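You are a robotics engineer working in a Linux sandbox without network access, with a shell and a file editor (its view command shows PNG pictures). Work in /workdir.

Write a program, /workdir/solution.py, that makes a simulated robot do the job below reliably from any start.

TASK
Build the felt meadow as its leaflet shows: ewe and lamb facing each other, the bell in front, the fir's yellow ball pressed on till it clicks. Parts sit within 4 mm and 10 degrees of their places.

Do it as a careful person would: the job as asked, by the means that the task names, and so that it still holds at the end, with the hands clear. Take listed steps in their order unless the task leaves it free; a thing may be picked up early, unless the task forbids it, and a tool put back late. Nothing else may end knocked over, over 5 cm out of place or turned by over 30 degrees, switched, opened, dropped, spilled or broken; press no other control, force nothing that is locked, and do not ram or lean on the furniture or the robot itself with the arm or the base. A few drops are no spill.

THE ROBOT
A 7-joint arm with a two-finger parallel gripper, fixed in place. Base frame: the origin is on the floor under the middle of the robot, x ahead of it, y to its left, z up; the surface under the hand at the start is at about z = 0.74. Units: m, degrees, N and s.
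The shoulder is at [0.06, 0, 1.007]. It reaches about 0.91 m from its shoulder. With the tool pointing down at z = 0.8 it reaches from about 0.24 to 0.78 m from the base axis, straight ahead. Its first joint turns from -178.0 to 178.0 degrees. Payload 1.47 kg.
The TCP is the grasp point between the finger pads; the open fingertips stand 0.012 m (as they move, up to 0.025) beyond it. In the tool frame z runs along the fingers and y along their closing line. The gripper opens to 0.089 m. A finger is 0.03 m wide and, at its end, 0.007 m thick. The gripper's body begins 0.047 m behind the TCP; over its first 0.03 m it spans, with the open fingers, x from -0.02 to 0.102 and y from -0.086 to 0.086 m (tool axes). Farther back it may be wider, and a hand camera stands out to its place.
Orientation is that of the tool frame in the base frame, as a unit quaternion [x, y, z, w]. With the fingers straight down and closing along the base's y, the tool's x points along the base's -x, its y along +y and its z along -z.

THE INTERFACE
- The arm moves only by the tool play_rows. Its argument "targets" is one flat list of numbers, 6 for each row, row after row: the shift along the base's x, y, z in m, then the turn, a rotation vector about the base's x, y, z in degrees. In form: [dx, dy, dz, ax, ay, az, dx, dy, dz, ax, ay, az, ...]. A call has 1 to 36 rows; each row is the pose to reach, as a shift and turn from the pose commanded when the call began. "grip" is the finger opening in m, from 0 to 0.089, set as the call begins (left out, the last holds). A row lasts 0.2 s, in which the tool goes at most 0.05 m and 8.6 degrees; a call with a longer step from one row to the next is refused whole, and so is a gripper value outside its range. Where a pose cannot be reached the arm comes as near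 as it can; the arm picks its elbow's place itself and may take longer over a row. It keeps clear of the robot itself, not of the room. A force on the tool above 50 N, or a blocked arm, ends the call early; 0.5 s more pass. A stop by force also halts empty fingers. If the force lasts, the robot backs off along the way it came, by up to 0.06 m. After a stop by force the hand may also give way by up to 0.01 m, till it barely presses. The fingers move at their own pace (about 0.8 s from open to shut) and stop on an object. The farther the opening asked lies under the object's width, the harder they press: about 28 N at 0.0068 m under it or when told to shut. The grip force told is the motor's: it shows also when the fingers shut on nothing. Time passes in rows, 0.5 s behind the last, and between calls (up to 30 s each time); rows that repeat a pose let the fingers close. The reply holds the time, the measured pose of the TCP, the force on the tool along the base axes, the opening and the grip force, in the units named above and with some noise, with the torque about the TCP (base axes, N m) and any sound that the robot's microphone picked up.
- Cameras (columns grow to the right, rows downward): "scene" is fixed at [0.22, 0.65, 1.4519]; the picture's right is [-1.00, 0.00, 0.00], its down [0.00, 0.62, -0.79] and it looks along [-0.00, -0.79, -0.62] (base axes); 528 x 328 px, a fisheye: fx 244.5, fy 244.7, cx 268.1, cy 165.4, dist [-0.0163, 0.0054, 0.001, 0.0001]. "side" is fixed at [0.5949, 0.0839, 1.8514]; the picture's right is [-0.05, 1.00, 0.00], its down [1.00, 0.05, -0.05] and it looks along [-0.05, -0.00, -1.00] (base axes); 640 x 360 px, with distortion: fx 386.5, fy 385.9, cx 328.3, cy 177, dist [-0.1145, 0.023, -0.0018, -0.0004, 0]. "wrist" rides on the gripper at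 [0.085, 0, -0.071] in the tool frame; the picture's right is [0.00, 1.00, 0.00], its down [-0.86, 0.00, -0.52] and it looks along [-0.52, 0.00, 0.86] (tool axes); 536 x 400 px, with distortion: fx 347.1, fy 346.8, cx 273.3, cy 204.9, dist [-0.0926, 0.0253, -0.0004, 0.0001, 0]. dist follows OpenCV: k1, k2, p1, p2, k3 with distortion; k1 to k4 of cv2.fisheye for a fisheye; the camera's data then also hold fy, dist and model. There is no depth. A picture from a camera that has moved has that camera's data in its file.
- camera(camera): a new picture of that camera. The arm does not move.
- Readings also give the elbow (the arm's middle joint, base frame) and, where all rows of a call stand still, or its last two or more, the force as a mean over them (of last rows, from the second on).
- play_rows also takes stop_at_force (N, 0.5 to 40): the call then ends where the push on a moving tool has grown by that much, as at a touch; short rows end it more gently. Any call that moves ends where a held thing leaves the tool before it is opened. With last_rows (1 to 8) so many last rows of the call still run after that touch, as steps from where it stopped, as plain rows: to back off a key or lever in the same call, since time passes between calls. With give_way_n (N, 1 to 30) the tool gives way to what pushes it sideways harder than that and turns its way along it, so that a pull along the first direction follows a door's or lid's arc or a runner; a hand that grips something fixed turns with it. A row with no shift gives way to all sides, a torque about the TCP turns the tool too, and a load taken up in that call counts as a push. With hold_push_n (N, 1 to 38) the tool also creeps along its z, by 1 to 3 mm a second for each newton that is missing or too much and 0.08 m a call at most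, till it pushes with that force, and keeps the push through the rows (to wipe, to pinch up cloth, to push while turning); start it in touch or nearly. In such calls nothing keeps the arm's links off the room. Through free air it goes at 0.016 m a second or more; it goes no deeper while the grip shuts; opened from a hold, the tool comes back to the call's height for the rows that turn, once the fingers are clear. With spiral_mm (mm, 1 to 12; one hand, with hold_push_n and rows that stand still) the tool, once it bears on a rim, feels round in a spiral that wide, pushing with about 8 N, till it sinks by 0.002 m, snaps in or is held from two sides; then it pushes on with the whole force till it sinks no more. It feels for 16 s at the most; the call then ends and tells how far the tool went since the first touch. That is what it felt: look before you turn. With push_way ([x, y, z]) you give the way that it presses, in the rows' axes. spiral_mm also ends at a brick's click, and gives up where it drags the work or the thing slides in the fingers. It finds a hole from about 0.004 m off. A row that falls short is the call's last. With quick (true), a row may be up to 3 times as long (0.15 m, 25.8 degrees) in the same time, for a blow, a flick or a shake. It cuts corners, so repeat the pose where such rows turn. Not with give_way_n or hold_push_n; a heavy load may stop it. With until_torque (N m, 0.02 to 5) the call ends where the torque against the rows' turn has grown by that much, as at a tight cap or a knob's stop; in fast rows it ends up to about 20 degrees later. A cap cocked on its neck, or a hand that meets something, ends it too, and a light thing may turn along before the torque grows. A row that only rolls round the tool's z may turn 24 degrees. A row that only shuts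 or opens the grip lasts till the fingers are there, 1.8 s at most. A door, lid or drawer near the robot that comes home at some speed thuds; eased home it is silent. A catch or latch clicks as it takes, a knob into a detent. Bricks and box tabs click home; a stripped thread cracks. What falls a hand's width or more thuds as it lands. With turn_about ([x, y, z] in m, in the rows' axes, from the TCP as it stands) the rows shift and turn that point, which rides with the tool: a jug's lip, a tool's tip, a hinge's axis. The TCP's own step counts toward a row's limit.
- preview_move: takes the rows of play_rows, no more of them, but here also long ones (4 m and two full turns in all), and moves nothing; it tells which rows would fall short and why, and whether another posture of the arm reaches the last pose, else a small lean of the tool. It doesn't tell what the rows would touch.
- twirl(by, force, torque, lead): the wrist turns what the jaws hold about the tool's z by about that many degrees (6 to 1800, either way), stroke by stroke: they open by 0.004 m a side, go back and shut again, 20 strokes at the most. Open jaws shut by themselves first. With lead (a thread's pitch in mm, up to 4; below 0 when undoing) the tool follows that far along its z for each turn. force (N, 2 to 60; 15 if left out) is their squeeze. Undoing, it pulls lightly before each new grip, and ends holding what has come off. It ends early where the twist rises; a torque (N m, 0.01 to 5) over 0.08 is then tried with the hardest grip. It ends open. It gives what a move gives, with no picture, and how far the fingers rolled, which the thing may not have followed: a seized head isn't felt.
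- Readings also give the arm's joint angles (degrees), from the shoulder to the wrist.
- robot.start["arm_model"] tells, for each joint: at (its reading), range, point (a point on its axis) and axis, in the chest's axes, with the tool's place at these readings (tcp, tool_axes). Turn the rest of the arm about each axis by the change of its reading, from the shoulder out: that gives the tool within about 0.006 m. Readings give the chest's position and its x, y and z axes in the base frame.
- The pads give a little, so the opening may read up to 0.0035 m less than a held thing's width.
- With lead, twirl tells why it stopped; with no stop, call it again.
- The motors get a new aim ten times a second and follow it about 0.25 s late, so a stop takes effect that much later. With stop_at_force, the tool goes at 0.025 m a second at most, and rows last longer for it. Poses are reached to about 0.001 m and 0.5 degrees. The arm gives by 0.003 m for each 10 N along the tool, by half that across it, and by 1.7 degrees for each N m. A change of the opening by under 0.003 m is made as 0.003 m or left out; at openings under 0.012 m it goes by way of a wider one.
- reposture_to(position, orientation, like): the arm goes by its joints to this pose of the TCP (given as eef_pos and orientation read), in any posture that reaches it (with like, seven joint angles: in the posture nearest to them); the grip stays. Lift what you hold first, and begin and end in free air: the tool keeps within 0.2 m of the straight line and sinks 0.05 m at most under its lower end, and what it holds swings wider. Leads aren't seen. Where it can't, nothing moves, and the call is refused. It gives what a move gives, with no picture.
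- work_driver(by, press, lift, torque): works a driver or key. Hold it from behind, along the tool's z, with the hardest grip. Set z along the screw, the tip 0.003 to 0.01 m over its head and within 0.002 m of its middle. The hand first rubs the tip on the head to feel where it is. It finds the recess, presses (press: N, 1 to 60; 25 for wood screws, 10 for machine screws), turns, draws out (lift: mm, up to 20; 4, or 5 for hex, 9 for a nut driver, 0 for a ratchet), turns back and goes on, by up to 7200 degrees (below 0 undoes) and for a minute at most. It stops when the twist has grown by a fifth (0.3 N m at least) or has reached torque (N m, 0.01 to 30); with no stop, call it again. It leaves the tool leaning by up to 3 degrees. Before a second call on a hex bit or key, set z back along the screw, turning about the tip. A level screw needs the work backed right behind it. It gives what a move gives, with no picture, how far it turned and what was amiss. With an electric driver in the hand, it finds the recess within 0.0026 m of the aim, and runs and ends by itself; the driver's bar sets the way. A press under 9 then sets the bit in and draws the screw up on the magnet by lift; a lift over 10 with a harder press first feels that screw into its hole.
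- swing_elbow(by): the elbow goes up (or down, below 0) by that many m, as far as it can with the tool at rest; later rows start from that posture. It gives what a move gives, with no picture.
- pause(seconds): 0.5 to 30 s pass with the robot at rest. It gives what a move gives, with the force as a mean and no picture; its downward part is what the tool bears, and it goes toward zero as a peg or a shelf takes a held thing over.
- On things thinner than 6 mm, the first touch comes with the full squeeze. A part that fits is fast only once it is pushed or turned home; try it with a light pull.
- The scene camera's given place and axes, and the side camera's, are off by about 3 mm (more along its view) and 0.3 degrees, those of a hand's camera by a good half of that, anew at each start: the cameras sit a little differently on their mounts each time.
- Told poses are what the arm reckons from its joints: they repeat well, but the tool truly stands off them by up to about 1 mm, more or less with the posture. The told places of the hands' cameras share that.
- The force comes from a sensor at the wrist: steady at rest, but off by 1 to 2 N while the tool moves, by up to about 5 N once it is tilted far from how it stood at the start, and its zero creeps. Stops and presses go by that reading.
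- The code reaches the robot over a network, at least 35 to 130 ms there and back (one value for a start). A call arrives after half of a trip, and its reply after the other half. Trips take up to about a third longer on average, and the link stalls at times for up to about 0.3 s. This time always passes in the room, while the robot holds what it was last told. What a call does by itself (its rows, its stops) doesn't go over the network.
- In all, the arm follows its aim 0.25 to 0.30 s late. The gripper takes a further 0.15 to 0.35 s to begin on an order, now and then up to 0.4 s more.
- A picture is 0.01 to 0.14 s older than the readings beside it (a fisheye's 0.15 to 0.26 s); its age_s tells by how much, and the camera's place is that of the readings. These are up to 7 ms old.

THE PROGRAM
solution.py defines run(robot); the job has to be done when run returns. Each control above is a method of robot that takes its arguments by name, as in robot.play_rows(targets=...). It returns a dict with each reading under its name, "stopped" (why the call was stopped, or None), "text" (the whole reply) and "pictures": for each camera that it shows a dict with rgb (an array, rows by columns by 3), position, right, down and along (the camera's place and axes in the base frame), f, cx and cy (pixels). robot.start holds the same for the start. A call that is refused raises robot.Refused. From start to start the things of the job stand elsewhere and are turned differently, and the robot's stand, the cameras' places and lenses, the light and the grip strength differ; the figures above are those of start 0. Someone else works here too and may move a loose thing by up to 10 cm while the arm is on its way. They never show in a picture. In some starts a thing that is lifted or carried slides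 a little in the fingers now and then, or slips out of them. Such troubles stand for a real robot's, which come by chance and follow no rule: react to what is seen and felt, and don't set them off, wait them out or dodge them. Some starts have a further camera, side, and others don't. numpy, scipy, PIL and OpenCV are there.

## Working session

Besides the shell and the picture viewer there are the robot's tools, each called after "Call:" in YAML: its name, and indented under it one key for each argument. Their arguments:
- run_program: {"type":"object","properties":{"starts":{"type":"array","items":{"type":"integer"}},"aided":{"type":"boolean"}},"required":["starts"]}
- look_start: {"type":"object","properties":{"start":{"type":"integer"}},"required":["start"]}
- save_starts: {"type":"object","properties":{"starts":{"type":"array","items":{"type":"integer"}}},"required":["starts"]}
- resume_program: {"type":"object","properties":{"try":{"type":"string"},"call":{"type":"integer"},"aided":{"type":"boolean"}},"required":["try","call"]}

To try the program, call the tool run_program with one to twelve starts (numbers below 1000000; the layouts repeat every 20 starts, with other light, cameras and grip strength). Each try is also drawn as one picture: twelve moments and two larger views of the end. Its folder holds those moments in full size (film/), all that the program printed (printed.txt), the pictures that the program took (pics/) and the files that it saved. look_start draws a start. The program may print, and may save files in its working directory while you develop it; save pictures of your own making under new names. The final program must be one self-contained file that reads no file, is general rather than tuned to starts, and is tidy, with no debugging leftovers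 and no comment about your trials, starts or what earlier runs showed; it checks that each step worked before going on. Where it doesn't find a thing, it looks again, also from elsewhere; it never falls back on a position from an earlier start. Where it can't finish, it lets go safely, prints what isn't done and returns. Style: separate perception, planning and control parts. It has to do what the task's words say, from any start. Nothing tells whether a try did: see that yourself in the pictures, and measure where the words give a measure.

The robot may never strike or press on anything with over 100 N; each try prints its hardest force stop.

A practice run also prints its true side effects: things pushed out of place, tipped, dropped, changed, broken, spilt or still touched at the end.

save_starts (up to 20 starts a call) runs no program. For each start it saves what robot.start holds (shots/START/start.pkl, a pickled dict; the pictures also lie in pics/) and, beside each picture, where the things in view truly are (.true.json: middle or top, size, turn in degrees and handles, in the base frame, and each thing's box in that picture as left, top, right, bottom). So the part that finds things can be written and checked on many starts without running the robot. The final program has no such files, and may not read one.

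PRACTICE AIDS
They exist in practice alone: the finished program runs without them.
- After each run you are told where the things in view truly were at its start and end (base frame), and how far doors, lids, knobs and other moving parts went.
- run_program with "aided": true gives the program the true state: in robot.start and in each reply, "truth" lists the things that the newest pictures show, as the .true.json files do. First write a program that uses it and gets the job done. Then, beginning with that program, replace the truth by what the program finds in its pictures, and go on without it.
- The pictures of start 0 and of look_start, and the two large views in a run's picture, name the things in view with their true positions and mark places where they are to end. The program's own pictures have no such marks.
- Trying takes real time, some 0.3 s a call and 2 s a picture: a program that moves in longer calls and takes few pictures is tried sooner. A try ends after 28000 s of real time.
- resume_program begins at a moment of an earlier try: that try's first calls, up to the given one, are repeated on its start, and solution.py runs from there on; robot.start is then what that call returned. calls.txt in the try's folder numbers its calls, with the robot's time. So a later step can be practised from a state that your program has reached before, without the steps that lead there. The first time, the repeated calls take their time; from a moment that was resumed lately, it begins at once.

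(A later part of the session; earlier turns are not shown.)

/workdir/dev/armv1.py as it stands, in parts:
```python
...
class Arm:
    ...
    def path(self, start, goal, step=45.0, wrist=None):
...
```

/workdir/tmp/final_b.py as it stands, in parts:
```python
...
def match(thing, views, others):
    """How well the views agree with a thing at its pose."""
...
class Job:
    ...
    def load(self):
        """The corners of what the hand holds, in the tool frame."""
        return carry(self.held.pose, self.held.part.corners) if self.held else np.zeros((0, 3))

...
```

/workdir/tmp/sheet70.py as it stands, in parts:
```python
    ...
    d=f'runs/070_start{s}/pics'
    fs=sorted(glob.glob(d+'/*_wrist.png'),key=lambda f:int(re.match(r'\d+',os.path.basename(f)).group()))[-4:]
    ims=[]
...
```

```bash
cd /workdir; ls runs/070_start655/pics/*_wrist.png | sed 's/.*\///;s/_wrist.png//' | sort -n | tr '\n' ' '; echo; grep camera runs/070_start655/calls.txt | awk '{printf "%s@%s ",$1,$2}'; cat > tmp/sheet655.py <<'E'
import glob,os,re,cv2,numpy as np
d='runs/070_start655/pics'
num=lambda f:int(re.match(r'\d+',os.path.basename(f)).group())
fs=sorted(glob.glob(d+'/*_wrist.png'),key=num)
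fs=[f for f in fs if 305<=num(f)<=440][:20]
ims=[]
for f in fs:
    im=cv2.resize(cv2.imread(f),(400,298))
    cv2.putText(im,str(num(f)),(5,22),0,0.7,(0,0,255),2); ims.append(im)
while len(ims)%5: ims.append(np.zeros_like(ims[0]))
cv2.imwrite('tmp/s655.png',np.vstack([np.hstack(ims[i:i+5]) for i in range(0,len(ims),5)]))
E
python3 tmp/sheet655.py; cat src/25_scene.py
```

```text
000 004 006 009 011 013 016 019 021 024 028 038 052 056 066 076 080 093 105 109 119 131 134 144 158 161 173 185 188 198 211 215 223 232 234 238 247 255 258 261 270 279 282 284 286 288 290 293 304 313 316 324 333 335 338 347 357 359 363 372 381 384 392 408 410 413 423 432 434 437 446 455 457 463 471 480 482 485 495 505 507 509 511 513 515 518 534 548 566 568 570 572 574 576 578 581 583 585 588 590 592 595 610 613 623 632 
3@8.1 5@11.7 7@14.3 9@16.2 11@18.1 13@19.9 15@25.0 17@29.0 19@32.2 22@44.5 30@56.3 41@73.8 44@77.6 52@89.5 60@103.6 63@108.6 74@123.9 84@140.1 87@144.7 96@157.6 106@173.7 109@177.7 118@189.5 130@209.3 133@213.0 143@226.8 154@244.5 157@248.3 166@260.3 178@279.9 181@284.0 189@295.2 197@309.3 199@312.8 202@318.2 210@335.9 218@351.1 220@354.6 223@359.6 231@374.4 240@391.0 242@395.2 244@401.5 246@404.8 248@408.1 250@411.4 253@415.8 263@429.7 271@442.7 274@448.8 282@459.8 290@474.4 292@477.3 295@482.2 303@497.5 313@514.0 315@517.0 318@522.4 327@537.4 335@551.3 338@555.5 346@567.9 361@591.8 363@595.5 366@599.7 375@613.0 384@633.1 386@635.4 389@639.3 397@651.5 406@672.1 408@674.8 413@685.7 421@698.0 429@716.4 431@720.1 434@724.0 444@738.3 453@755.1 455@758.5 457@764.5 459@767.8 461@771.1 463@774.4 466@779.7 481@801.6 495@821.6 512@845.3 514@847.1 516@850.4 518@853.9 520@859.2 522@862.4 524@868.5 527@873.2 529@876.3 531@881.2 533@885.0 535@888.9 537@899.1 540@910.3 554@942.7 557@947.9 567@963.2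 576@978.4 class Scene:
    """What is known of the bench: the board, the slab and the small parts, loose or in their seats."""

    def __init__(self):
        self.tone, self.mount = None, CAMERA
        self.board = self.slab = self.ground = None
        self.things, self.seated = [], {}
        self.last_seen = {}         # for each part that has gone missing, the place where it was
        self.mistaken = []          # places where a close look did not show the part that is wanted now

    def lay_out(self, board, slab=None):
        self.board, self.slab = board, slab
        self.ground = Relief(board).plus(*self.others(*self.things))

    def others(self, *but):
        return [thing for thing in [self.board, self.slab] + self.things if thing and thing not in but]

    def relief(self, without=None):
        relief = self.ground.plus(*(thing for thing in self.things if thing is not without))
        if without:             # if it lies where the leaflet might stand, the leaflet stands farther back
            beyond = carry(relief.back @ without.pose, without.part.corners) @ (0, 1, -LEAFLET_LEAN)
            relief.foot += np.clip(beyond.max() - 2 - relief.foot, 0, 20)
        return relief

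    def loose(self, part):
        """The loose parts of a kind; those that lie about come before those on stands."""
        return sorted((thing for thing in self.things if thing.part is part and thing not in self.seated.values()),
                      key=self.on_stand)

    def lacks(self, part):
        return sum(thing.part is part for thing in self.things) < sum(seat.part is part for seat in SEATS)

    def base(self, seat):
        return next((thing for other, thing in self.seated.items() if other.part is seat.base), self.slab)

    def stack(self, base):
        """A thing and all that is seated on it."""
        riders = [thing for seat, thing in self.seated.items() if seat.base is base.part]
        return [base] + [thing for rider in riders for thing in self.stack(rider)]

    def move(self, base, to):
        by = to @ inverse(base.pose)
        for thing in self.stack(base):
            thing.pose = by @ thing.pose

    def forget(self, base):
        for thing in self.stack(base):
            self.things.remove(thing)
            self.last_seen[thing.part] = thing.middle
        self.seated = {seat: thing for seat, thing in self.seated.items() if thing in self.things}

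    def dismiss(self, thing):
        """Forgets a thing that a closer look has not borne out."""
        self.forget(thing)
        self.mistaken.append(thing.middle)

    def on_stand(self, thing):
        return thing.tilt < 8 and any(gap(thing.pose, self.board.pose @ at) < 4 for at in STANDS.get(thing.part, []))

    def floats(self, thing):
        """Whether a thing seems to stand upright in the air."""
        return thing.tilt < 8 and not self.on_stand(thing) and hovering(thing, self.ground) > 1.7

    def fit_on_stand(self, thing, views):
        """The fit of a part that stands in a hole or on a pin, where it can only lean or turn a little."""
        spread = (0.6, 0.6, 0.3, 1.2, 1.2, 0.01) if thing.part.round else (2, 2, 0.3, 0.5, 0.5, 15)
        fitted = refine(thing, views, self.others(thing), spread, (5, 3, 2, 2), pivot=np.zeros(3))
        return fitted, match(fitted, views, self.others(thing))

    def spot(self, part, views, least=0.0):
        """Looks in the views for a missing part: on its stands, on the bench and on top of other things."""
        for at in STANDS.get(part, []):
            start = Thing(part, self.board.pose @ at)
            if self.lacks(part) and all(gap(start.pose, thing.pose) > 6 for thing in self.things):
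                thing, rating = self.fit_on_stand(start, views)
                if rating.good:
                    self.things.append(thing)
        if self.lacks(part):
            found = (find(part, views, self.others(), self.ground, self.mistaken)
                     or find(part, views, self.others(), self.relief(), self.mistaken))
            if found and found[1].score > least:
                self.things.append(found[0])

    def take_stock(self, views):
        """Notes every loose part that these views show; those on stands and large ones first, as they hide others."""
        for thing in [thing for thing in self.things if thing not in self.seated.values()]:
            rating = match(thing, views, self.others(thing))
            if rating.seen > 0.5 and rating.fill < 0.4:
                self.forget(thing)
        for part in sorted({seat.part for seat in SEATS}, key=lambda part: (part not in STANDS, -part.areas.sum())):
            self.spot(part, views, 0.35 if part in (EWE, LAMB) else 0.5)

    def update(self, thing, views):
        """Fits a loose thing anew to close views; tells whether the fit is beyond doubt."""
        others = self.others(thing)
        if self.on_stand(thing):
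            fitted, rating = self.fit_on_stand(thing, views)
        else:
            relief = self.relief(thing) if hovering(thing, self.ground) > 12 else self.ground
            fitted, rating = locate(thing.part, views, thing.middle, others, relief, earlier=[thing])
        if not (rating.good and match(fitted, views[-1:], others).good):
            self.dismiss(thing)
            self.spot(thing.part, views[-1:])
            raise Trouble(f"the {thing.part.name} is not where it was")
        thing.pose = fitted.pose
        return rating.score > 0.6 and not self.floats(thing)

    def fit_base(self, seat, view, held):
        """Fits anew what a part is about to go on; tells whether it is still about where it was."""
        base = self.base(seat)
        shape = Thing(LEGS.get(seat.part, base.part), base.pose)
        others = [other for other in self.others(base) if other.part.name != shape.part.name] + [held]
        pivot, spread = seat.at[:3, 3], (1.5, 1.5, 0.4, 0.7, 0.7, 2)
        if base.part is SLAB:
            spread = (1.0, 1.0, 0.01, 0.01, 0.01, 0.2)
        elif base.part is TRUNK:
            pivot, spread = np.zeros(3), (0.4, 0.4, 0.3, 2, 2, 0.01)
        fitted = refine(shape, [view], others, spread, (8, 5, 3, 2, 2), pivot=pivot)
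        there = match(fitted, [view], others).edge > (0.6 if seat.part in LEGS else 0.42)
        if there:
            self.move(base, fitted.pose)
        return there

    @staticmethod
    def fit_held(held, hold, view):
        """The fit of what the hand holds: as it was gripped, unless it has clearly slid or swung between the pads."""
        axes, spin = view.tool[:3, :3], 0.01 if held.part.round else 1

        def fit(spread, slide=0, swung=0):
            start = nudged(held.pose, np.r_[-slide * UP, swung * axes[:, 1]], carry(held.pose, hold.at))
            thing = refine(Thing(held.part, start), [view], [], spread, (6, 4, 3, 2), axes, np.array(hold.at))
            return thing, match(thing, [view], []).edge

        loose = (0.6, 0.3, 2.5, 0.5, 1.5, 1.5 * spin)
        moved = [fit(loose, slide) for slide in (-8, -4, 0, 4, 8)] + [fit(loose, 0, swung) for swung in (-7, -3, 3, 7)]
        best, edge = max(moved, key=lambda pair: pair[1] - 0.02 * gap(pair[0].pose, held.pose))
        firm, firm_edge = fit((0.25, 0.3, 0.4, 0.3, 0.4, spin))
        if edge < firm_edge + 0.14:
            best, edge = firm, firm_edge
        if edge < 0.18:
            raise Trouble(f"the {held.part.name} has shifted in the hand")
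        return best

    def fit_seated(self, seat, views):
        """How much too high a part stands in its seat; None if the views do not show it there."""
        goal, known = self.base(seat).pose @ seat.at, self.seated.get(seat)
        others = self.others(known)
        spread = (0.8, 0.8, 2.5, 1.5, 1.5, 0.01 if seat.part.round else 3)
        fits = [refine(Thing(seat.part, raised(goal, lift)), views, others, spread, pivot=np.array(seat.mouth))
                for lift in (0, 4, 8)]
        thing, rating = max(((fit, match(fit, views, others)) for fit in fits),
                            key=lambda pair: pair[1].score - 0.01 * gap(pair[0].pose, goal))
        shift = thing.middle - carry(goal, seat.part.middle)
        angle = angle_between(thing.pose[:3, 2], goal[:3, 2]) if seat.part.round else np.linalg.norm(swing(goal, thing.pose))
        if seat.part in (POMPOM, *TIERS):
            shown = rating.fill > 0.9 and rating.edge > 0.25
        else:                   # little of the collar shows once the head is on
            shown = rating.good or seat.part is COLLAR and rating.seen > 0.05 and rating.score > 0.55
        if not shown or np.hypot(*shift[:2]) > (5 if seat.base is TRUNK else 3.3) or angle > 8 or shift[2] < -5:
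            return None
        if known is None:
            self.things.append(thing)
        self.seated.setdefault(seat, thing).pose = thing.pose
        return shift[2]
```

View /workdir/tmp/s655.png

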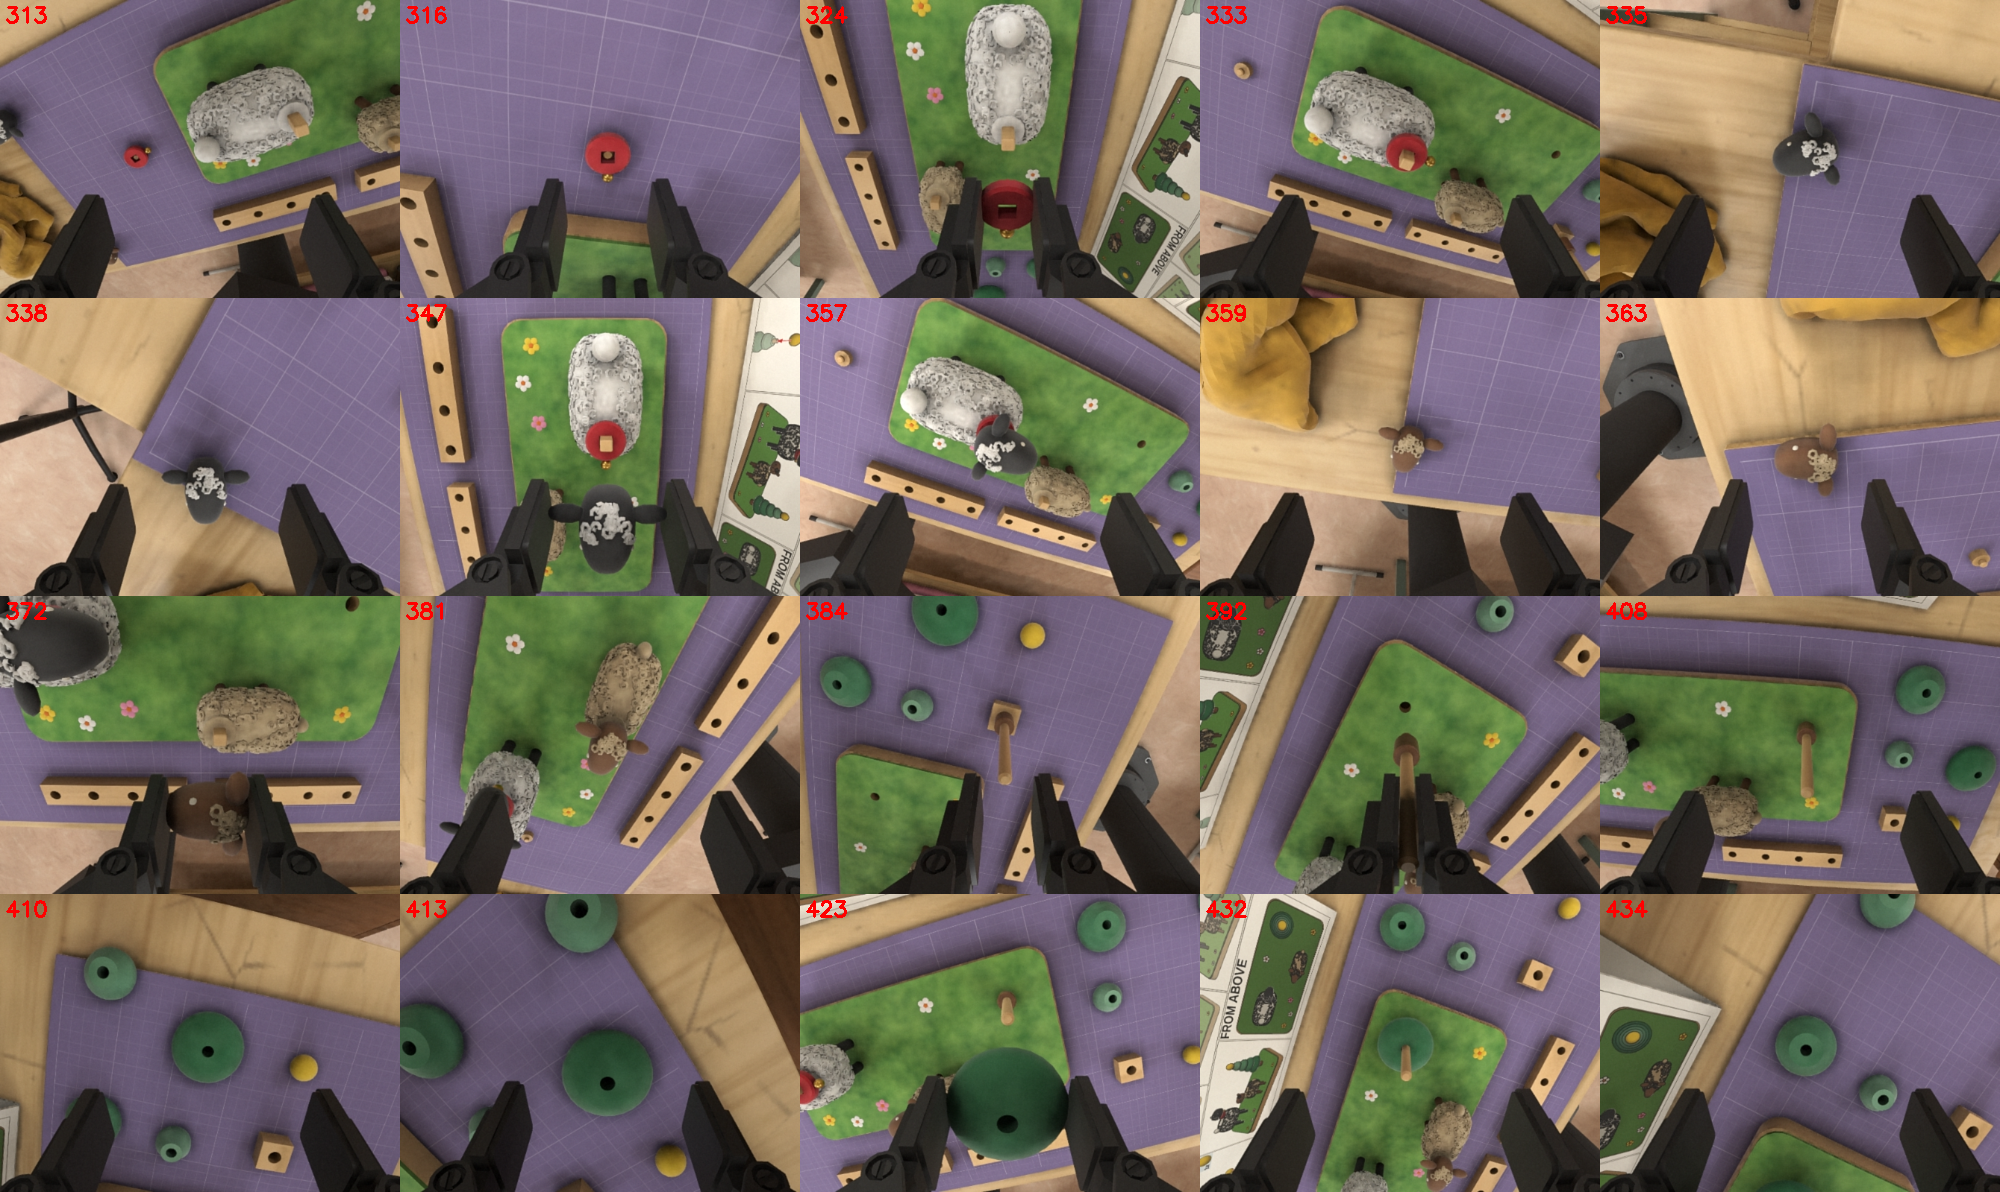

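```bash
cd /workdir; cat > tmp/c655.py <<'E'
import glob,os,re,cv2,json,numpy as np
d='runs/070_start655'
num=lambda f:int(re.match(r'\d+',os.path.basename(f)).group())
fs=sorted(glob.glob(d+'/pics/*_wrist.png'),key=num)[1:]
calls=[l.split() for l in open(d+'/calls.txt') if 'camera' in l]
for f,c in zip(fs,calls):
    if 345<=num(f)<=435 or num(f)>=600:
        j=json.load(open(f[:-4]+'.json'))
        p=np.array(j['position']);r,dn,al=(np.array(j[k]) for k in('right','down','along'))
        z=-0.52*dn+0.86*al; x=-0.86*dn-0.52*al; z/=np.linalg.norm(z); x/=np.linalg.norm(x)
        print(num(f),c[0],c[1],'cam',p.round(3),'tcp',(p-0.085*x+0.071*z).round(3),'x',x.round(2),'z',z.round(2))
ims=[cv2.resize(cv2.imread(d+f'/pics/{n}_wrist.png'),(670,500)) for n in (357,381,392,408,423,432)]
cv2.imwrite('tmp/s655b.png',np.vstack([np.hstack(ims[:3]),np.hstack(ims[3:])]))
E
python3 tmp/c655.py; sed -n '312,376p' runs/070_start655/calls.txt | tr '\n' ';'; ls runs/070_start655/film; cat src/30_plan.py | sed -n 1,200p
```

```text
347 303 497.5 cam [0.526 0.436 1.032] tcp [0.572 0.392 0.942] x [-0.7   0.67  0.26] z [-0.18  0.18 -0.97]
357 313 514.0 cam [0.594 0.488 1.025] tcp [0.566 0.407 0.955] x [ 0.34  0.94 -0.01] z [-0.   -0.01 -1.  ]
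359 315 517.0 cam [0.28  0.562 0.942] tcp [0.233 0.496 0.866] x [0.58 0.81 0.06] z [ 0.03  0.04 -1.  ]
363 318 522.4 cam [0.173 0.55  0.892] tcp [0.226 0.483 0.821] x [-0.63  0.78  0.  ] z [-0.  0. -1.]
372 327 537.4 cam [0.616 0.368 0.98 ] tcp [0.558 0.308 0.907] x [0.7  0.72 0.02] z [ 0.01  0.02 -1.  ]
381 335 551.3 cam [0.651 0.281 0.993] tcp [0.571 0.313 0.923] x [ 0.93 -0.37 -0.02] z [-0.02  0.   -1.  ]
384 338 555.5 cam [0.764 0.095 1.005] tcp [0.698 0.131 0.924] x [ 0.87 -0.48  0.13] z [ 0.11 -0.07 -0.99]
392 346 567.9 cam [0.751 0.28  0.998] tcp [0.678 0.299 0.917] x [ 0.96 -0.25  0.12] z [ 0.12 -0.03 -0.99]
408 361 591.8 cam [0.749 0.362 1.014] tcp [0.7   0.304 0.933] x [0.63 0.76 0.12] z [ 0.08  0.1  -0.99]
410 363 595.5 cam [0.845 0.107 0.958] tcp [0.797 0.137 0.863] x [ 0.8  -0.51  0.33] z [ 0.28 -0.18 -0.94]
413 366 599.7 cam [0.87  0.142 0.909] tcp [0.807 0.13  0.818] x [0.95 0.19 0.26] z [ 0.25  0.05 -0.97]
423 375 613.0 cam [0.718 0.31  1.037] tcp [0.662 0.277 0.947] x [0.83 0.5  0.25] z [ 0.21  0.13 -0.97]
432 384 633.1 cam [0.76  0.266 1.059] tcp [0.702 0.292 0.968] x [ 0.88 -0.4   0.26] z [ 0.24 -0.11 -0.97]
434 386 635.4 cam [0.848 0.238 0.958] tcp [0.793 0.253 0.863] x [ 0.91 -0.25  0.33] z [ 0.31 -0.09 -0.95]
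610 554 942.7 cam [0.377 0.598 0.916] tcp [0.35  0.523 0.84 ] x [0.34 0.94 0.06] z [ 0.02  0.06 -1.  ]
613 557 947.9 cam [0.423 0.525 0.904] tcp [0.348 0.525 0.822] x [0.99 0.01 0.14] z [ 0.14  0.   -0.99]
623 567 963.2 cam [0.604 0.441 1.019] tcp [0.553 0.388 0.936] x [0.69 0.71 0.14] z [ 0.1   0.11 -0.99]
632 576 978.4 cam [0.651 0.368 1.025] tcp [0.57  0.399 0.955] x [ 0.94 -0.35 -0.01] z [-0.02  0.   -1.  ]
312 513.8 s play_rows;313 514.0 s camera;314 516.9 s play_rows;315 517.0 s camera;316 519.4 s play_rows;317 522.2 s play_rows;318 522.4 s camera;319 525.1 s play_rows;320 526.2 s play_rows;321 528.0 s play_rows;322 529.1 s play_rows;323 530.5 s play_rows;324 532.6 s play_rows;325 534.0 s play_rows;326 537.3 s play_rows;327 537.4 s camera;328 539.6 s play_rows;329 541.1 s play_rows;330 544.0 s play_rows;331 545.3 s play_rows;332 546.6 s play_rows;333 549.7 s play_rows;334 551.2 s play_rows;335 551.3 s camera;336 553.4 s play_rows;337 555.4 s play_rows;338 555.5 s camera;339 557.3 s play_rows;340 559.1 s play_rows;341 561.0 s play_rows;342 562.5 s play_rows;343 564.0 s play_rows;344 565.4 s play_rows;345 567.8 s play_rows;346 567.9 s camera;347 570.3 s play_rows;348 571.7 s play_rows;349 572.8 s play_rows;350 573.9 s play_rows;351 575.1 s play_rows;352 576.7 s play_rows;353 578.2 s play_rows;354 579.7 s play_rows;355 581.0 s play_rows;356 583.9 s play_rows;357 585.2 s play_rows;358 586.5 s play_rows;359 589.8 s play_rows;360 591.7 s play_rows;361 591.8 s camera;362 595.4 s play_rows;363 595.5 s camera;364 597.5 s play_rows;365 599.5 s play_rows;366 599.7 s camera;367 601.5 s play_rows;368 602.5 s play_rows;369 604.5 s play_rows;370 605.6 s play_rows;371 607.1 s play_rows;372 609.0 s play_rows;373 610.6 s play_rows;374 612.9 s play_rows;375 613.0 s camera;376 615.6 s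 play_rows;00_0s.png
01_42s.png
02_77s.png
03_114s.png
04_162s.png
05_227s.png
06_315s.png
07_441s.png
08_611s.png
09_716s.png
10_838s.png
11_980s.png
# ---------------------------------------------------------------------------------------------
# Planning: grasps, views and paths that the arm reaches and that keep the hand off everything.
# ---------------------------------------------------------------------------------------------

SHOULDER = np.array([60.0, 0.0, 1007.0])
FINGERS_DOWN = np.diag([-1.0, 1.0, -1.0])
LONGEST_STRETCH = 644.0
FINGER_GAPS = (8.0, 5.0, 3.5)   # room between an open finger and a part, best first
ROW_SHIFT, ROW_TURN = 45.0, 7.5
TILTS = (0, 15, 30, 45, 60, 75, 90, 120, 150, 180)      # at which a part may be set down, best first


class OutOfSight(Trouble):
    """The camera cannot be brought to see a place."""


def hand_turn(yaw, lean=0.0, roll=0.0):
    """The tool's orientation: the camera looks toward yaw, and more level the greater the lean."""
    angles = np.stack(np.broadcast_arrays(yaw, np.negative(lean), roll), -1)
    return Rotation.from_euler("ZYX", angles, degrees=True).as_matrix() @ FINGERS_DOWN


def hand_angles(tools):
    """About the angle of the last joint, and the hand's lean and roll."""
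    rot = tools[..., :3, :3] @ FINGERS_DOWN
    return (wrap(heading(tools[..., :3, 3] - SHOULDER) + 180 - heading(rot[..., 0])),
            np.degrees(np.arcsin(np.clip(rot[..., 2, 0], -1, 1))),
            np.degrees(np.arctan2(rot[..., 2, 1], rot[..., 2, 2])))


def flange(tools):
    """Where the hand joins the arm, seen from the shoulder."""
    return tools[..., :3, 3] - 247 * tools[..., :3, 2] - SHOULDER


def stretch(tools):
    """How far the arm's wrist has to be from its shoulder."""
    along, end = tools[..., :3, 2], flange(tools)
    outward = unit(end - along * (end * along).sum(-1, keepdims=True))
    return np.linalg.norm(end - 76 * outward, axis=-1)


def strain(tools):
    """How awkward these poses are for the arm; infinite where it cannot take them."""
    wrist, lean, roll = hand_angles(tools)
    length = stretch(tools)
    cost = (lean / 20) ** 2 + (roll / 12) ** 2 + (wrist / 110) ** 4 + np.maximum(length - 620, 0) / 8
    clear = np.linalg.norm(flange(tools)[..., :2], axis=-1) > 200
    able = clear & (length < LONGEST_STRETCH) & (abs(wrist) < 135) & (abs(lean) < 61) & (abs(roll) < 31)
    return np.where(able, cost, np.inf)


def within_reach(tool):
    """The pose, drawn in toward the robot as far as the arm needs."""
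    inward = unit((SHOULDER - tool[:3, 3]) * (1, 1, 0))
    tools = shifted(tool, np.outer(np.arange(0, 150, 3), inward))
    return tools[(stretch(tools) < LONGEST_STRETCH).argmax()]


def skin(corners, step):
    """Points all over the surface of a convex shape."""
    points = []
    for a, b, c in corners[ConvexHull(corners).simplices]:
        count = int(np.linalg.norm([b - a, c - a, c - b], axis=1).max() / step * 1.5) + 1
        i, j = np.nonzero(np.add.outer(range(count + 1), range(count + 1)) <= count)
        points.append(a + (np.outer(i, b - a) + np.outer(j, c - a)) / count)
    points = np.vstack(points)
    return np.vstack([corners, points[np.unique((points / step).round(), axis=0, return_index=True)[1]]])


@lru_cache(maxsize=None)
def hand_points(opening):
    """Points on the fingers' ends, and points on the rest of the hand."""
    shapes = fingers(opening)
    ends = [skin(corners, 4.5) for corners in shapes[::3]]
    rest = [skin(corners, 13) for corners in shapes[1::3] + shapes[2::3] + HAND[:-2]]
    return np.float32(np.vstack(ends)), np.float32(np.vstack(rest + [skin(corners, 26) for corners in HAND[-2:]]))


class Relief:
    """The heights of the things on the bench, on a grid in the board's frame."""
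    CELL = 1.5
    CORNER = np.array([-660.0, -480.0])
    SHAPE = (860, 600)

    def __init__(self, board, ground=None, foot=LEAFLET_FOOT):
        self.board, self.back, self.foot = board, inverse(board.pose), foot
        self.heights = np.full(self.SHAPE, TABLE_TOP, np.float32) if ground is None else ground.copy()

    def cells(self, points):
        flat = (points @ np.float32(self.back[:2, :3].T) + np.float32(self.back[:2, 3] - self.CORNER)) / self.CELL + 0.5
        return tuple(np.moveaxis(np.clip(flat, 0, np.subtract(self.SHAPE, 1)).astype(np.int32), -1, 0))

    def grid(self):
        """The places of the rows and of the columns in the board's frame."""
        return [corner + self.CELL * index for corner, index in zip(self.CORNER, np.ogrid[:self.SHAPE[0], :self.SHAPE[1]])]

    def height(self, points):
        return self.heights[self.cells(points)]

    def clearing(self, level):
        """For each cell, how far it is from the nearest that is not at this level."""
        return cv2.distanceTransform(np.uint8(abs(self.heights - level) < 4), cv2.DIST_L2, 5) * self.CELL

    def on_table(self, point):
        x, y, _ = carry(self.back, point)
        return -500 < x < 425 and -190 < y < 218

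    def plus(self, *things):
        out = Relief(self.board, self.heights, self.foot)
        for thing, piece in ((thing, piece) for thing in things for piece in thing.part.pieces if piece.faces is None):
            rows, columns = (np.arange(i.min(), i.max() + 1) for i in self.cells(carry(thing.pose, piece.corners)))
            cells = np.stack(np.meshgrid(rows, columns, indexing="ij"), -1).reshape(-1, 2)
            above = np.c_[cells * self.CELL + self.CORNER, np.full(len(cells), 500)]
            into = inverse(thing.pose) @ self.board.pose
            drops = piece.entry(carry(into, above), -into[:3, 2])
            index = tuple(cells.T)
            out.heights[index] = np.maximum(out.heights[index], self.board.pose[2, 3] + 500 - drops)
        return out


class Space:
    """Where the hand may be. A pose that clears the relief can be reached straight from above."""

    def __init__(self, relief):
        self.relief = relief
        heights = np.maximum(relief.heights, furniture(*relief.grid(), relief.foot), dtype=np.float32)
        self.tight, self.roomy, self.wide = (
            cv2.dilate(heights, cv2.getStructuringElement(cv2.MORPH_ELLIPSE, (size, size))) for size in (3, 7, 11))

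    def _above(self, tools, points, *maps):
        points = np.float32(points) @ np.float32(np.swapaxes(tools[:, :3, :3], 1, 2)) + np.float32(tools[:, None, :3, 3])
        cells = self.relief.cells(points)
        return [(points[..., 2] - heights[cells]).min(1) for heights in maps]

    def room(self, tools, opening):
        """How much lower the hand could go at each pose, and whether its fingers come close to something."""
        ends, rest = hand_points(round(opening))
        tight, roomy = self._above(tools, ends, self.tight, self.roomy)
        return np.minimum(tight - 0.7, self._above(tools, rest, self.wide)[0] - 3), roomy < np.minimum(tight - 2, 0)

    def headroom(self, tools, opening, load=np.zeros((0, 3))):
        """How far the hand, the gap between its fingers and its load are above everything near them,
        and how far above the board."""
        ends, rest = hand_points(round(opening))
        between = box((-PAD, 0, PAD), np.linspace(-opening, opening, 9) / 2, (fingertip(opening),))
        points = np.vstack([ends[::3], rest, between, load])
        return self._above(tools, points, self.wide, np.broadcast_to(MAT_TOP, self.wide.shape))

    def hides(self, tools, targets):
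        """Whether something stands between the camera and each target."""
        eyes = tools[:, :3, :3] @ CAMERA_AT + tools[:, :3, 3]
        points = targets + (eyes - targets) * np.linspace(0.15, 0.9, 30)[:, None, None]
        return (points[..., 2] < self.relief.height(points)).any(0)


def view_pose(target, yaw, dip, distance):
    rot = hand_turn(yaw, CAMERA_DIP - dip)
    along = rot @ [-np.cos(np.radians(CAMERA_DIP)), 0, np.sin(np.radians(CAMERA_DIP))]
    return pose(target - along * np.asarray(distance)[..., None] - rot @ CAMERA_AT, rot)


def plan_view(space, target, yaws, dip, distance, load):
    """The tool's pose for a look at a target, as near as may be to one of these yaws."""
    yaw, dips, scale = np.array(list(product(yaws[0] + np.arange(0, 360, 12), dip + np.arange(-8, 41, 8), (1, 1.2, 1.5, 2)))).T
    tools = view_pose(target, yaw, dips, distance * scale)
    aside = abs(wrap(np.subtract.outer(yaw, yaws))).min(1)
    costs = 0.2 * strain(raised(tools, 15)) + (aside / 30) ** 2 + ((dips - dip) / 14) ** 2 + 4 * (scale - 1)
    costs += 6 * space.hides(tools, target)
    for chosen in np.array_split(np.argsort(costs), 12):
        near, low = space.headroom(tools[chosen], WIDEST, load)
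        free = chosen[(near > 20) & (low > 75) & np.isfinite(costs[chosen])]
        if len(free):
            return tools[free[0]]
    raise OutOfSight("there is no place to look from")


def state_of(tool):
    """A pose as (x, y, z, wrist, lean, roll); paths run straight in these."""
    return np.r_[tool[:3, 3], hand_angles(tool)]


def tools_at(states):
    yaws = heading(states[:, :3] - SHOULDER) + 180 - states[:, 3]
    return pose(states[:, :3], hand_turn(yaws, states[:, 4], states[:, 5]))


def paced(states, step):
    """Tool poses, a row apart, along a line of states that lie close together."""
    turns = np.linalg.norm(swing(tools_at(states[:-1]), tools_at(states[1:])), axis=1)
    shifts = np.linalg.norm(np.diff(states[:, :3], axis=0), axis=1)
    effort = np.cumsum(np.r_[0, np.maximum(shifts / step, turns / ROW_TURN)])
    marks = np.linspace(0, effort[-1], int(effort[-1]) + 2)[1:]
    return list(tools_at(np.column_stack([np.interp(marks, effort, column) for column in states.T])))


def straight(start, goal, step):
    return paced(np.linspace(start, goal, 30), step)
```

View /workdir/tmp/s655b.png

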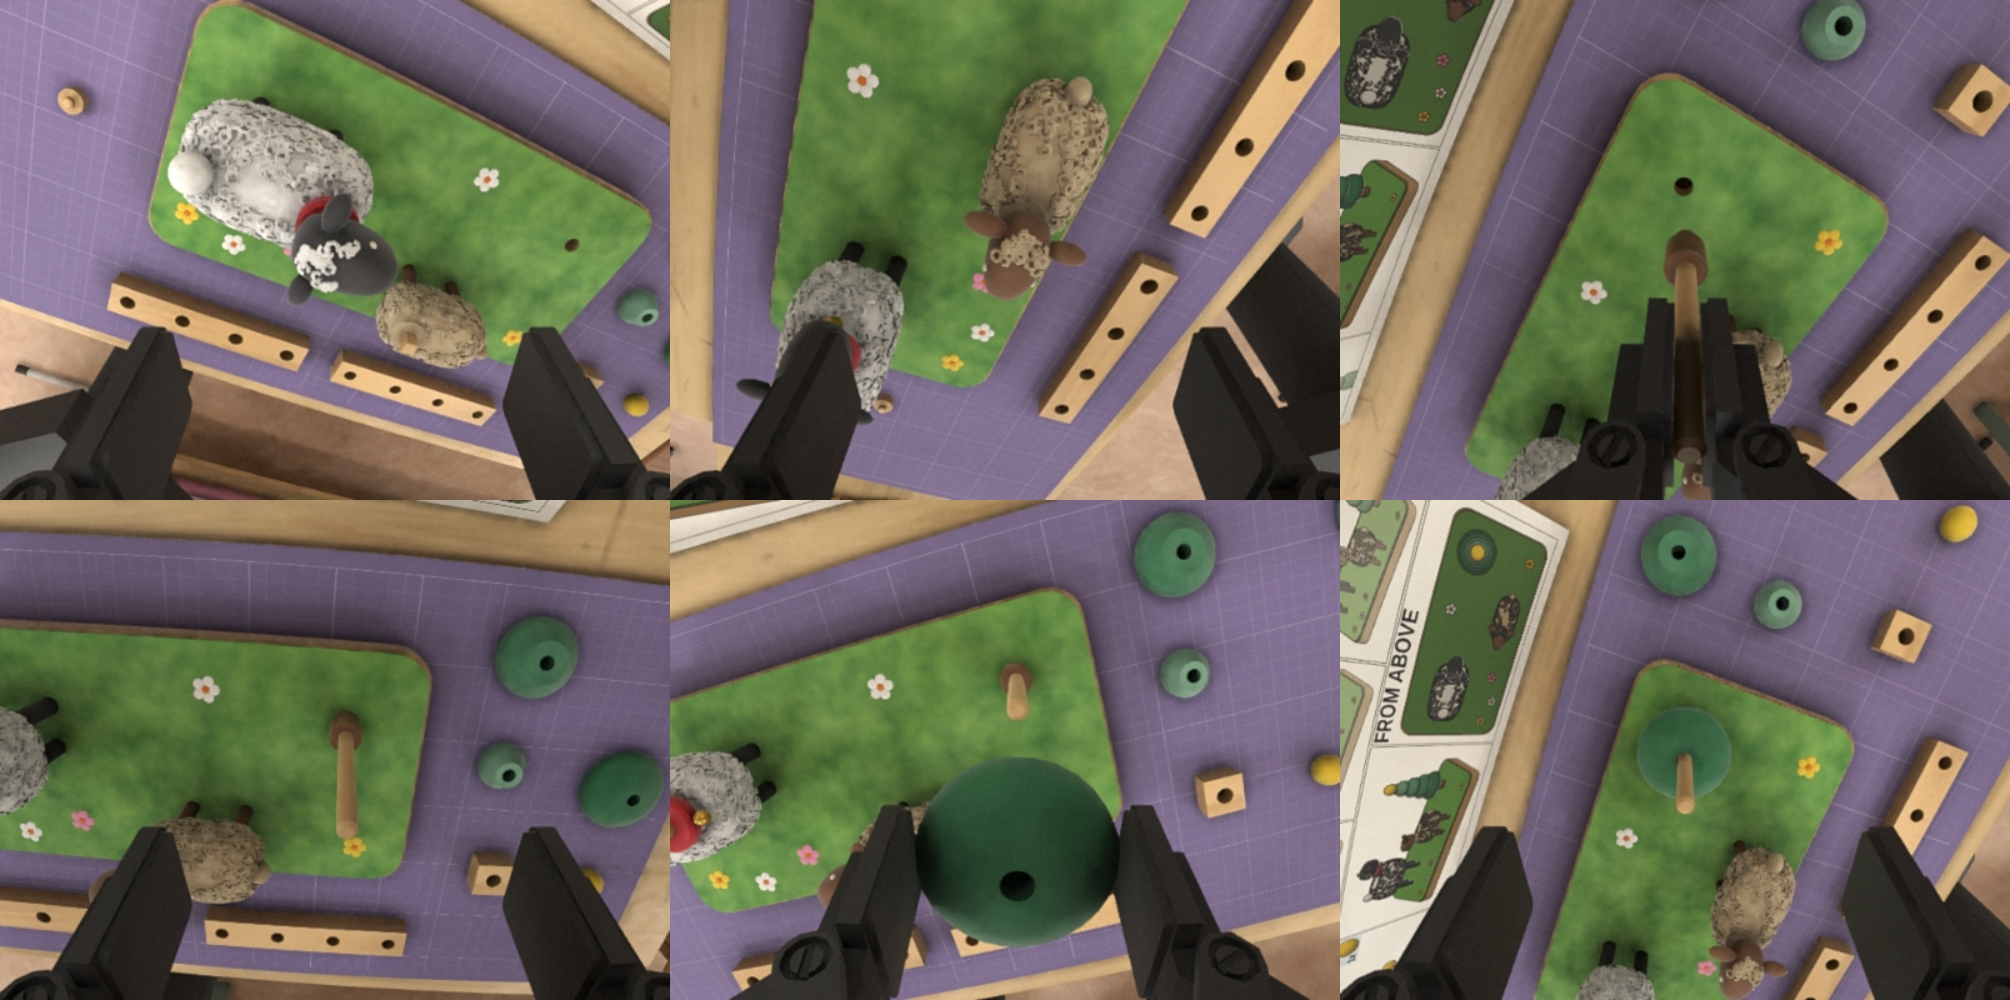

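```bash
cd /workdir; cat > tmp/c655c.py <<'E'
import cv2,json,numpy as np
d='runs/070_start655'
for n in (338,613):
    j=json.load(open(d+f'/pics/{n}_wrist.json'))
    p=np.array(j['position']);dn,al=(np.array(j[k]) for k in('down','along'))
    z=-0.52*dn+0.86*al; x=-0.86*dn-0.52*al
    print(n,(p-0.085*x+0.071*z).round(3))
fr=[cv2.resize(cv2.imread(d+'/film/'+f),(670,416)) for f in ('07_441s.png','08_611s.png','11_980s.png')]
ims=[cv2.resize(cv2.imread(d+f'/pics/{n}_wrist.png'),(670,500)) for n in (566,568,570,572,576,578)]
cv2.imwrite('tmp/s655c.png',np.vstack([np.hstack(fr),np.hstack(ims[:3]),np.hstack(ims[3:])]))
E
python3 tmp/c655c.py; cmp solution.py runs/070_start655/solution.py && echo same; grep -n -i "open(\|pickle\|truth\|imwrite\|start [0-9]\|trial\|debug" solution.py; wc -l solution.py
```

```text
338 [0.398 0.645 0.826]
613 [0.348 0.525 0.822]
same
2236 solution.py
```

View /workdir/tmp/s655c.png

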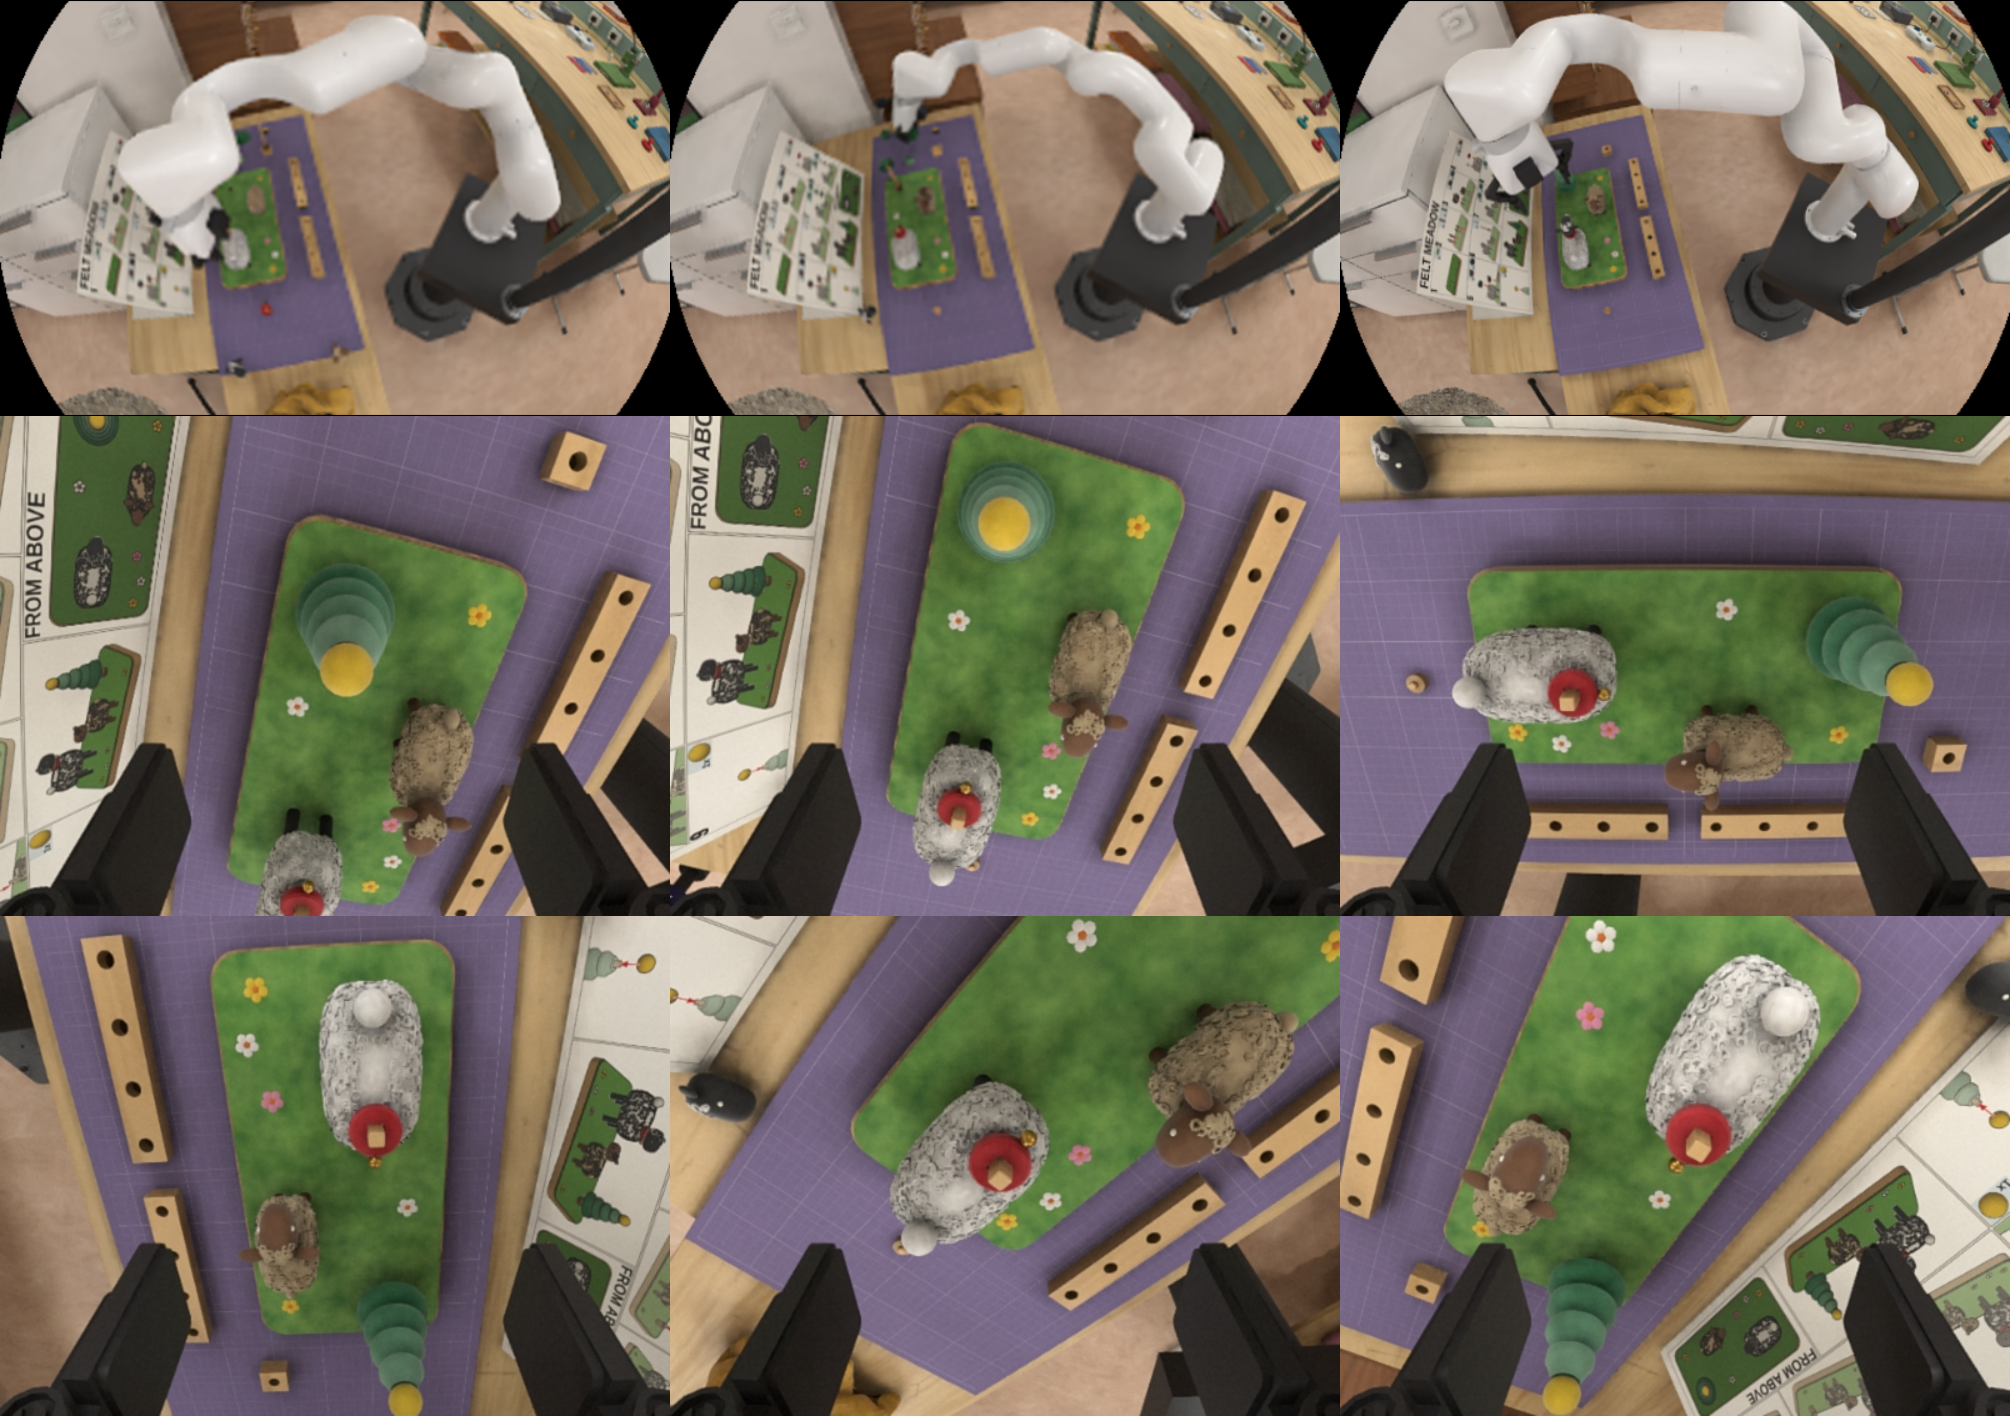

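```bash
cd /workdir; cat > solution.py <<'E'
def run(robot):
    print(robot.start["text"][:900])
    reply = robot.camera(camera="scene")
    for thing in reply["truth"]:
        if "head" in str(thing):
            print(thing)
E
```

```text
(no output)
```

Call:
resume_program:
  try: "070_start655"
  call: 337
  aided: true

```text
start 655: the program ran to its end; ended at 556 s after 1 calls; force stops 0; side effects: none; picture: runs/071_start655/film.png
truly, at the start (base frame, m): meadow slab middle [0.59, 0.349, 0.761], turned -44.0 degrees; black leg middle [0.37, 0.354, 0.779], turned -44.0 degrees; black leg middle [0.465, 0.262, 0.779], turned -44.0 degrees; ewe body middle [0.458, 0.572, 0.785], turned 125.0 degrees; ewe head middle [0.392, 0.648, 0.763], turned 166.0 degrees; bell collar middle [0.422, 0.493, 0.76], turned -34.0 degrees; tail pompom middle [0.365, 0.422, 0.757], turned -3.0 degrees; brown leg middle [0.506, 0.222, 0.774], turned -44.0 degrees; brown leg middle [0.538, 0.191, 0.774], turned -44.0 degrees; brown leg middle [0.57, 0.16, 0.774], turned -44.0 degrees; brown leg middle [0.601, 0.13, 0.774], turned -44.0 degrees; lamb body middle [0.67, 0.048, 0.775], turned 88.0 degrees; lamb head middle [0.226, 0.484, 0.761], turned -141.0 degrees; fir trunk middle [0.7, 0.132, 0.816], turned -44.0 degrees; largest fir tier middle [0.809, 0.13, 0.759], turned -44.0 degrees; large fir tier middle [0.807, 0.25, 0.759], turned -44.0 degrees
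truly, at the end (base frame, m): meadow slab middle [0.59, 0.349, 0.761], turned -44.0 degrees; black leg middle [0.513, 0.433, 0.785], turned -59.0 degrees; black leg middle [0.565, 0.42, 0.785], turned -29.0 degrees; ewe body middle [0.539, 0.427, 0.838], turned -44.0 degrees; ewe head middle [0.565, 0.402, 0.877], turned -43.0 degrees; bell collar middle [0.562, 0.405, 0.859], turned -44.0 degrees; tail pompom middle [0.515, 0.45, 0.86], turned -23.0 degrees; brown leg middle [0.607, 0.292, 0.78], turned -30.0 degrees; lamb body middle [0.589, 0.294, 0.818], turned 135.0 degrees; lamb head middle [0.566, 0.317, 0.844], turned 136.0 degrees; fir trunk middle [0.7, 0.132, 0.816], turned -44.0 degrees; largest fir tier middle [0.809, 0.13, 0.759], turned -44.0 degrees; large fir tier middle [0.807, 0.25, 0.759], turned -44.0 degrees; small fir tier middle [0.899, 0.163, 0.759], turned 151.0 degrees; smallest fir tier middle [0.752, 0.202, 0.759], turned -81.0 degrees; felt top ball middle [0.754, 0.073, 0.758], turned -44.0 degrees
time: 555.4
eef_pos: [0.6988, 0.1312, 0.9246]
orientation: [0.966, -0.252, 0.062, 0.02]
force: [0.1, 0.0, -0.2]
wrist_torque: [-0.01, 0.01, 0.0]
grip_width: 0.024
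gripper_force: 0.1
joint angles: [-5.5, 36.8, 26.9, 77.4, -23.5, 65.5, 54.3]
elbow: [0.2741, 0.0029, 1.2131]
joints allow a turn about the tool's z of: [130.0, -240.0]
chest position: [0.0001, 0.0001, 1.0069]
chest axes: [[1.0, -0.0001, 0.0], [0.0001, 1.0, 0.0], [0.0, 0.0, 1.0]]
{'name': 'ewe head', 'centre': [0.565, 0.402, 0.877], 'size': [0.044, 0.055, 0.028], 'yaw': -43.0, 'tilt': 0, 'foot_top_z': [0.863, 0.891]}
{'name': 'lamb head', 'centre': [0.566, 0.317, 0.844], 'size': [0.038, 0.051, 0.024], 'yaw': 136.0, 'tilt': 0, 'foot_top_z': [0.832, 0.857]}
```

```bash
cd /workdir; cp tmp/final_b.py solution.py; md5sum solution.py
```

```text
2f52bd16c08c6c0ee861081b914bf6e5  solution.py
```

```bash
cd /workdir; cat > solution.py <<'E'
def run(robot):
    print(robot.start["text"][:700])
    reply = robot.camera(camera="scene")
    for thing in reply["truth"]:
        if "ewe head" in str(thing):
            print(thing)
E
cp solution.py tmp/probe.py
```

```text
(no output)
```

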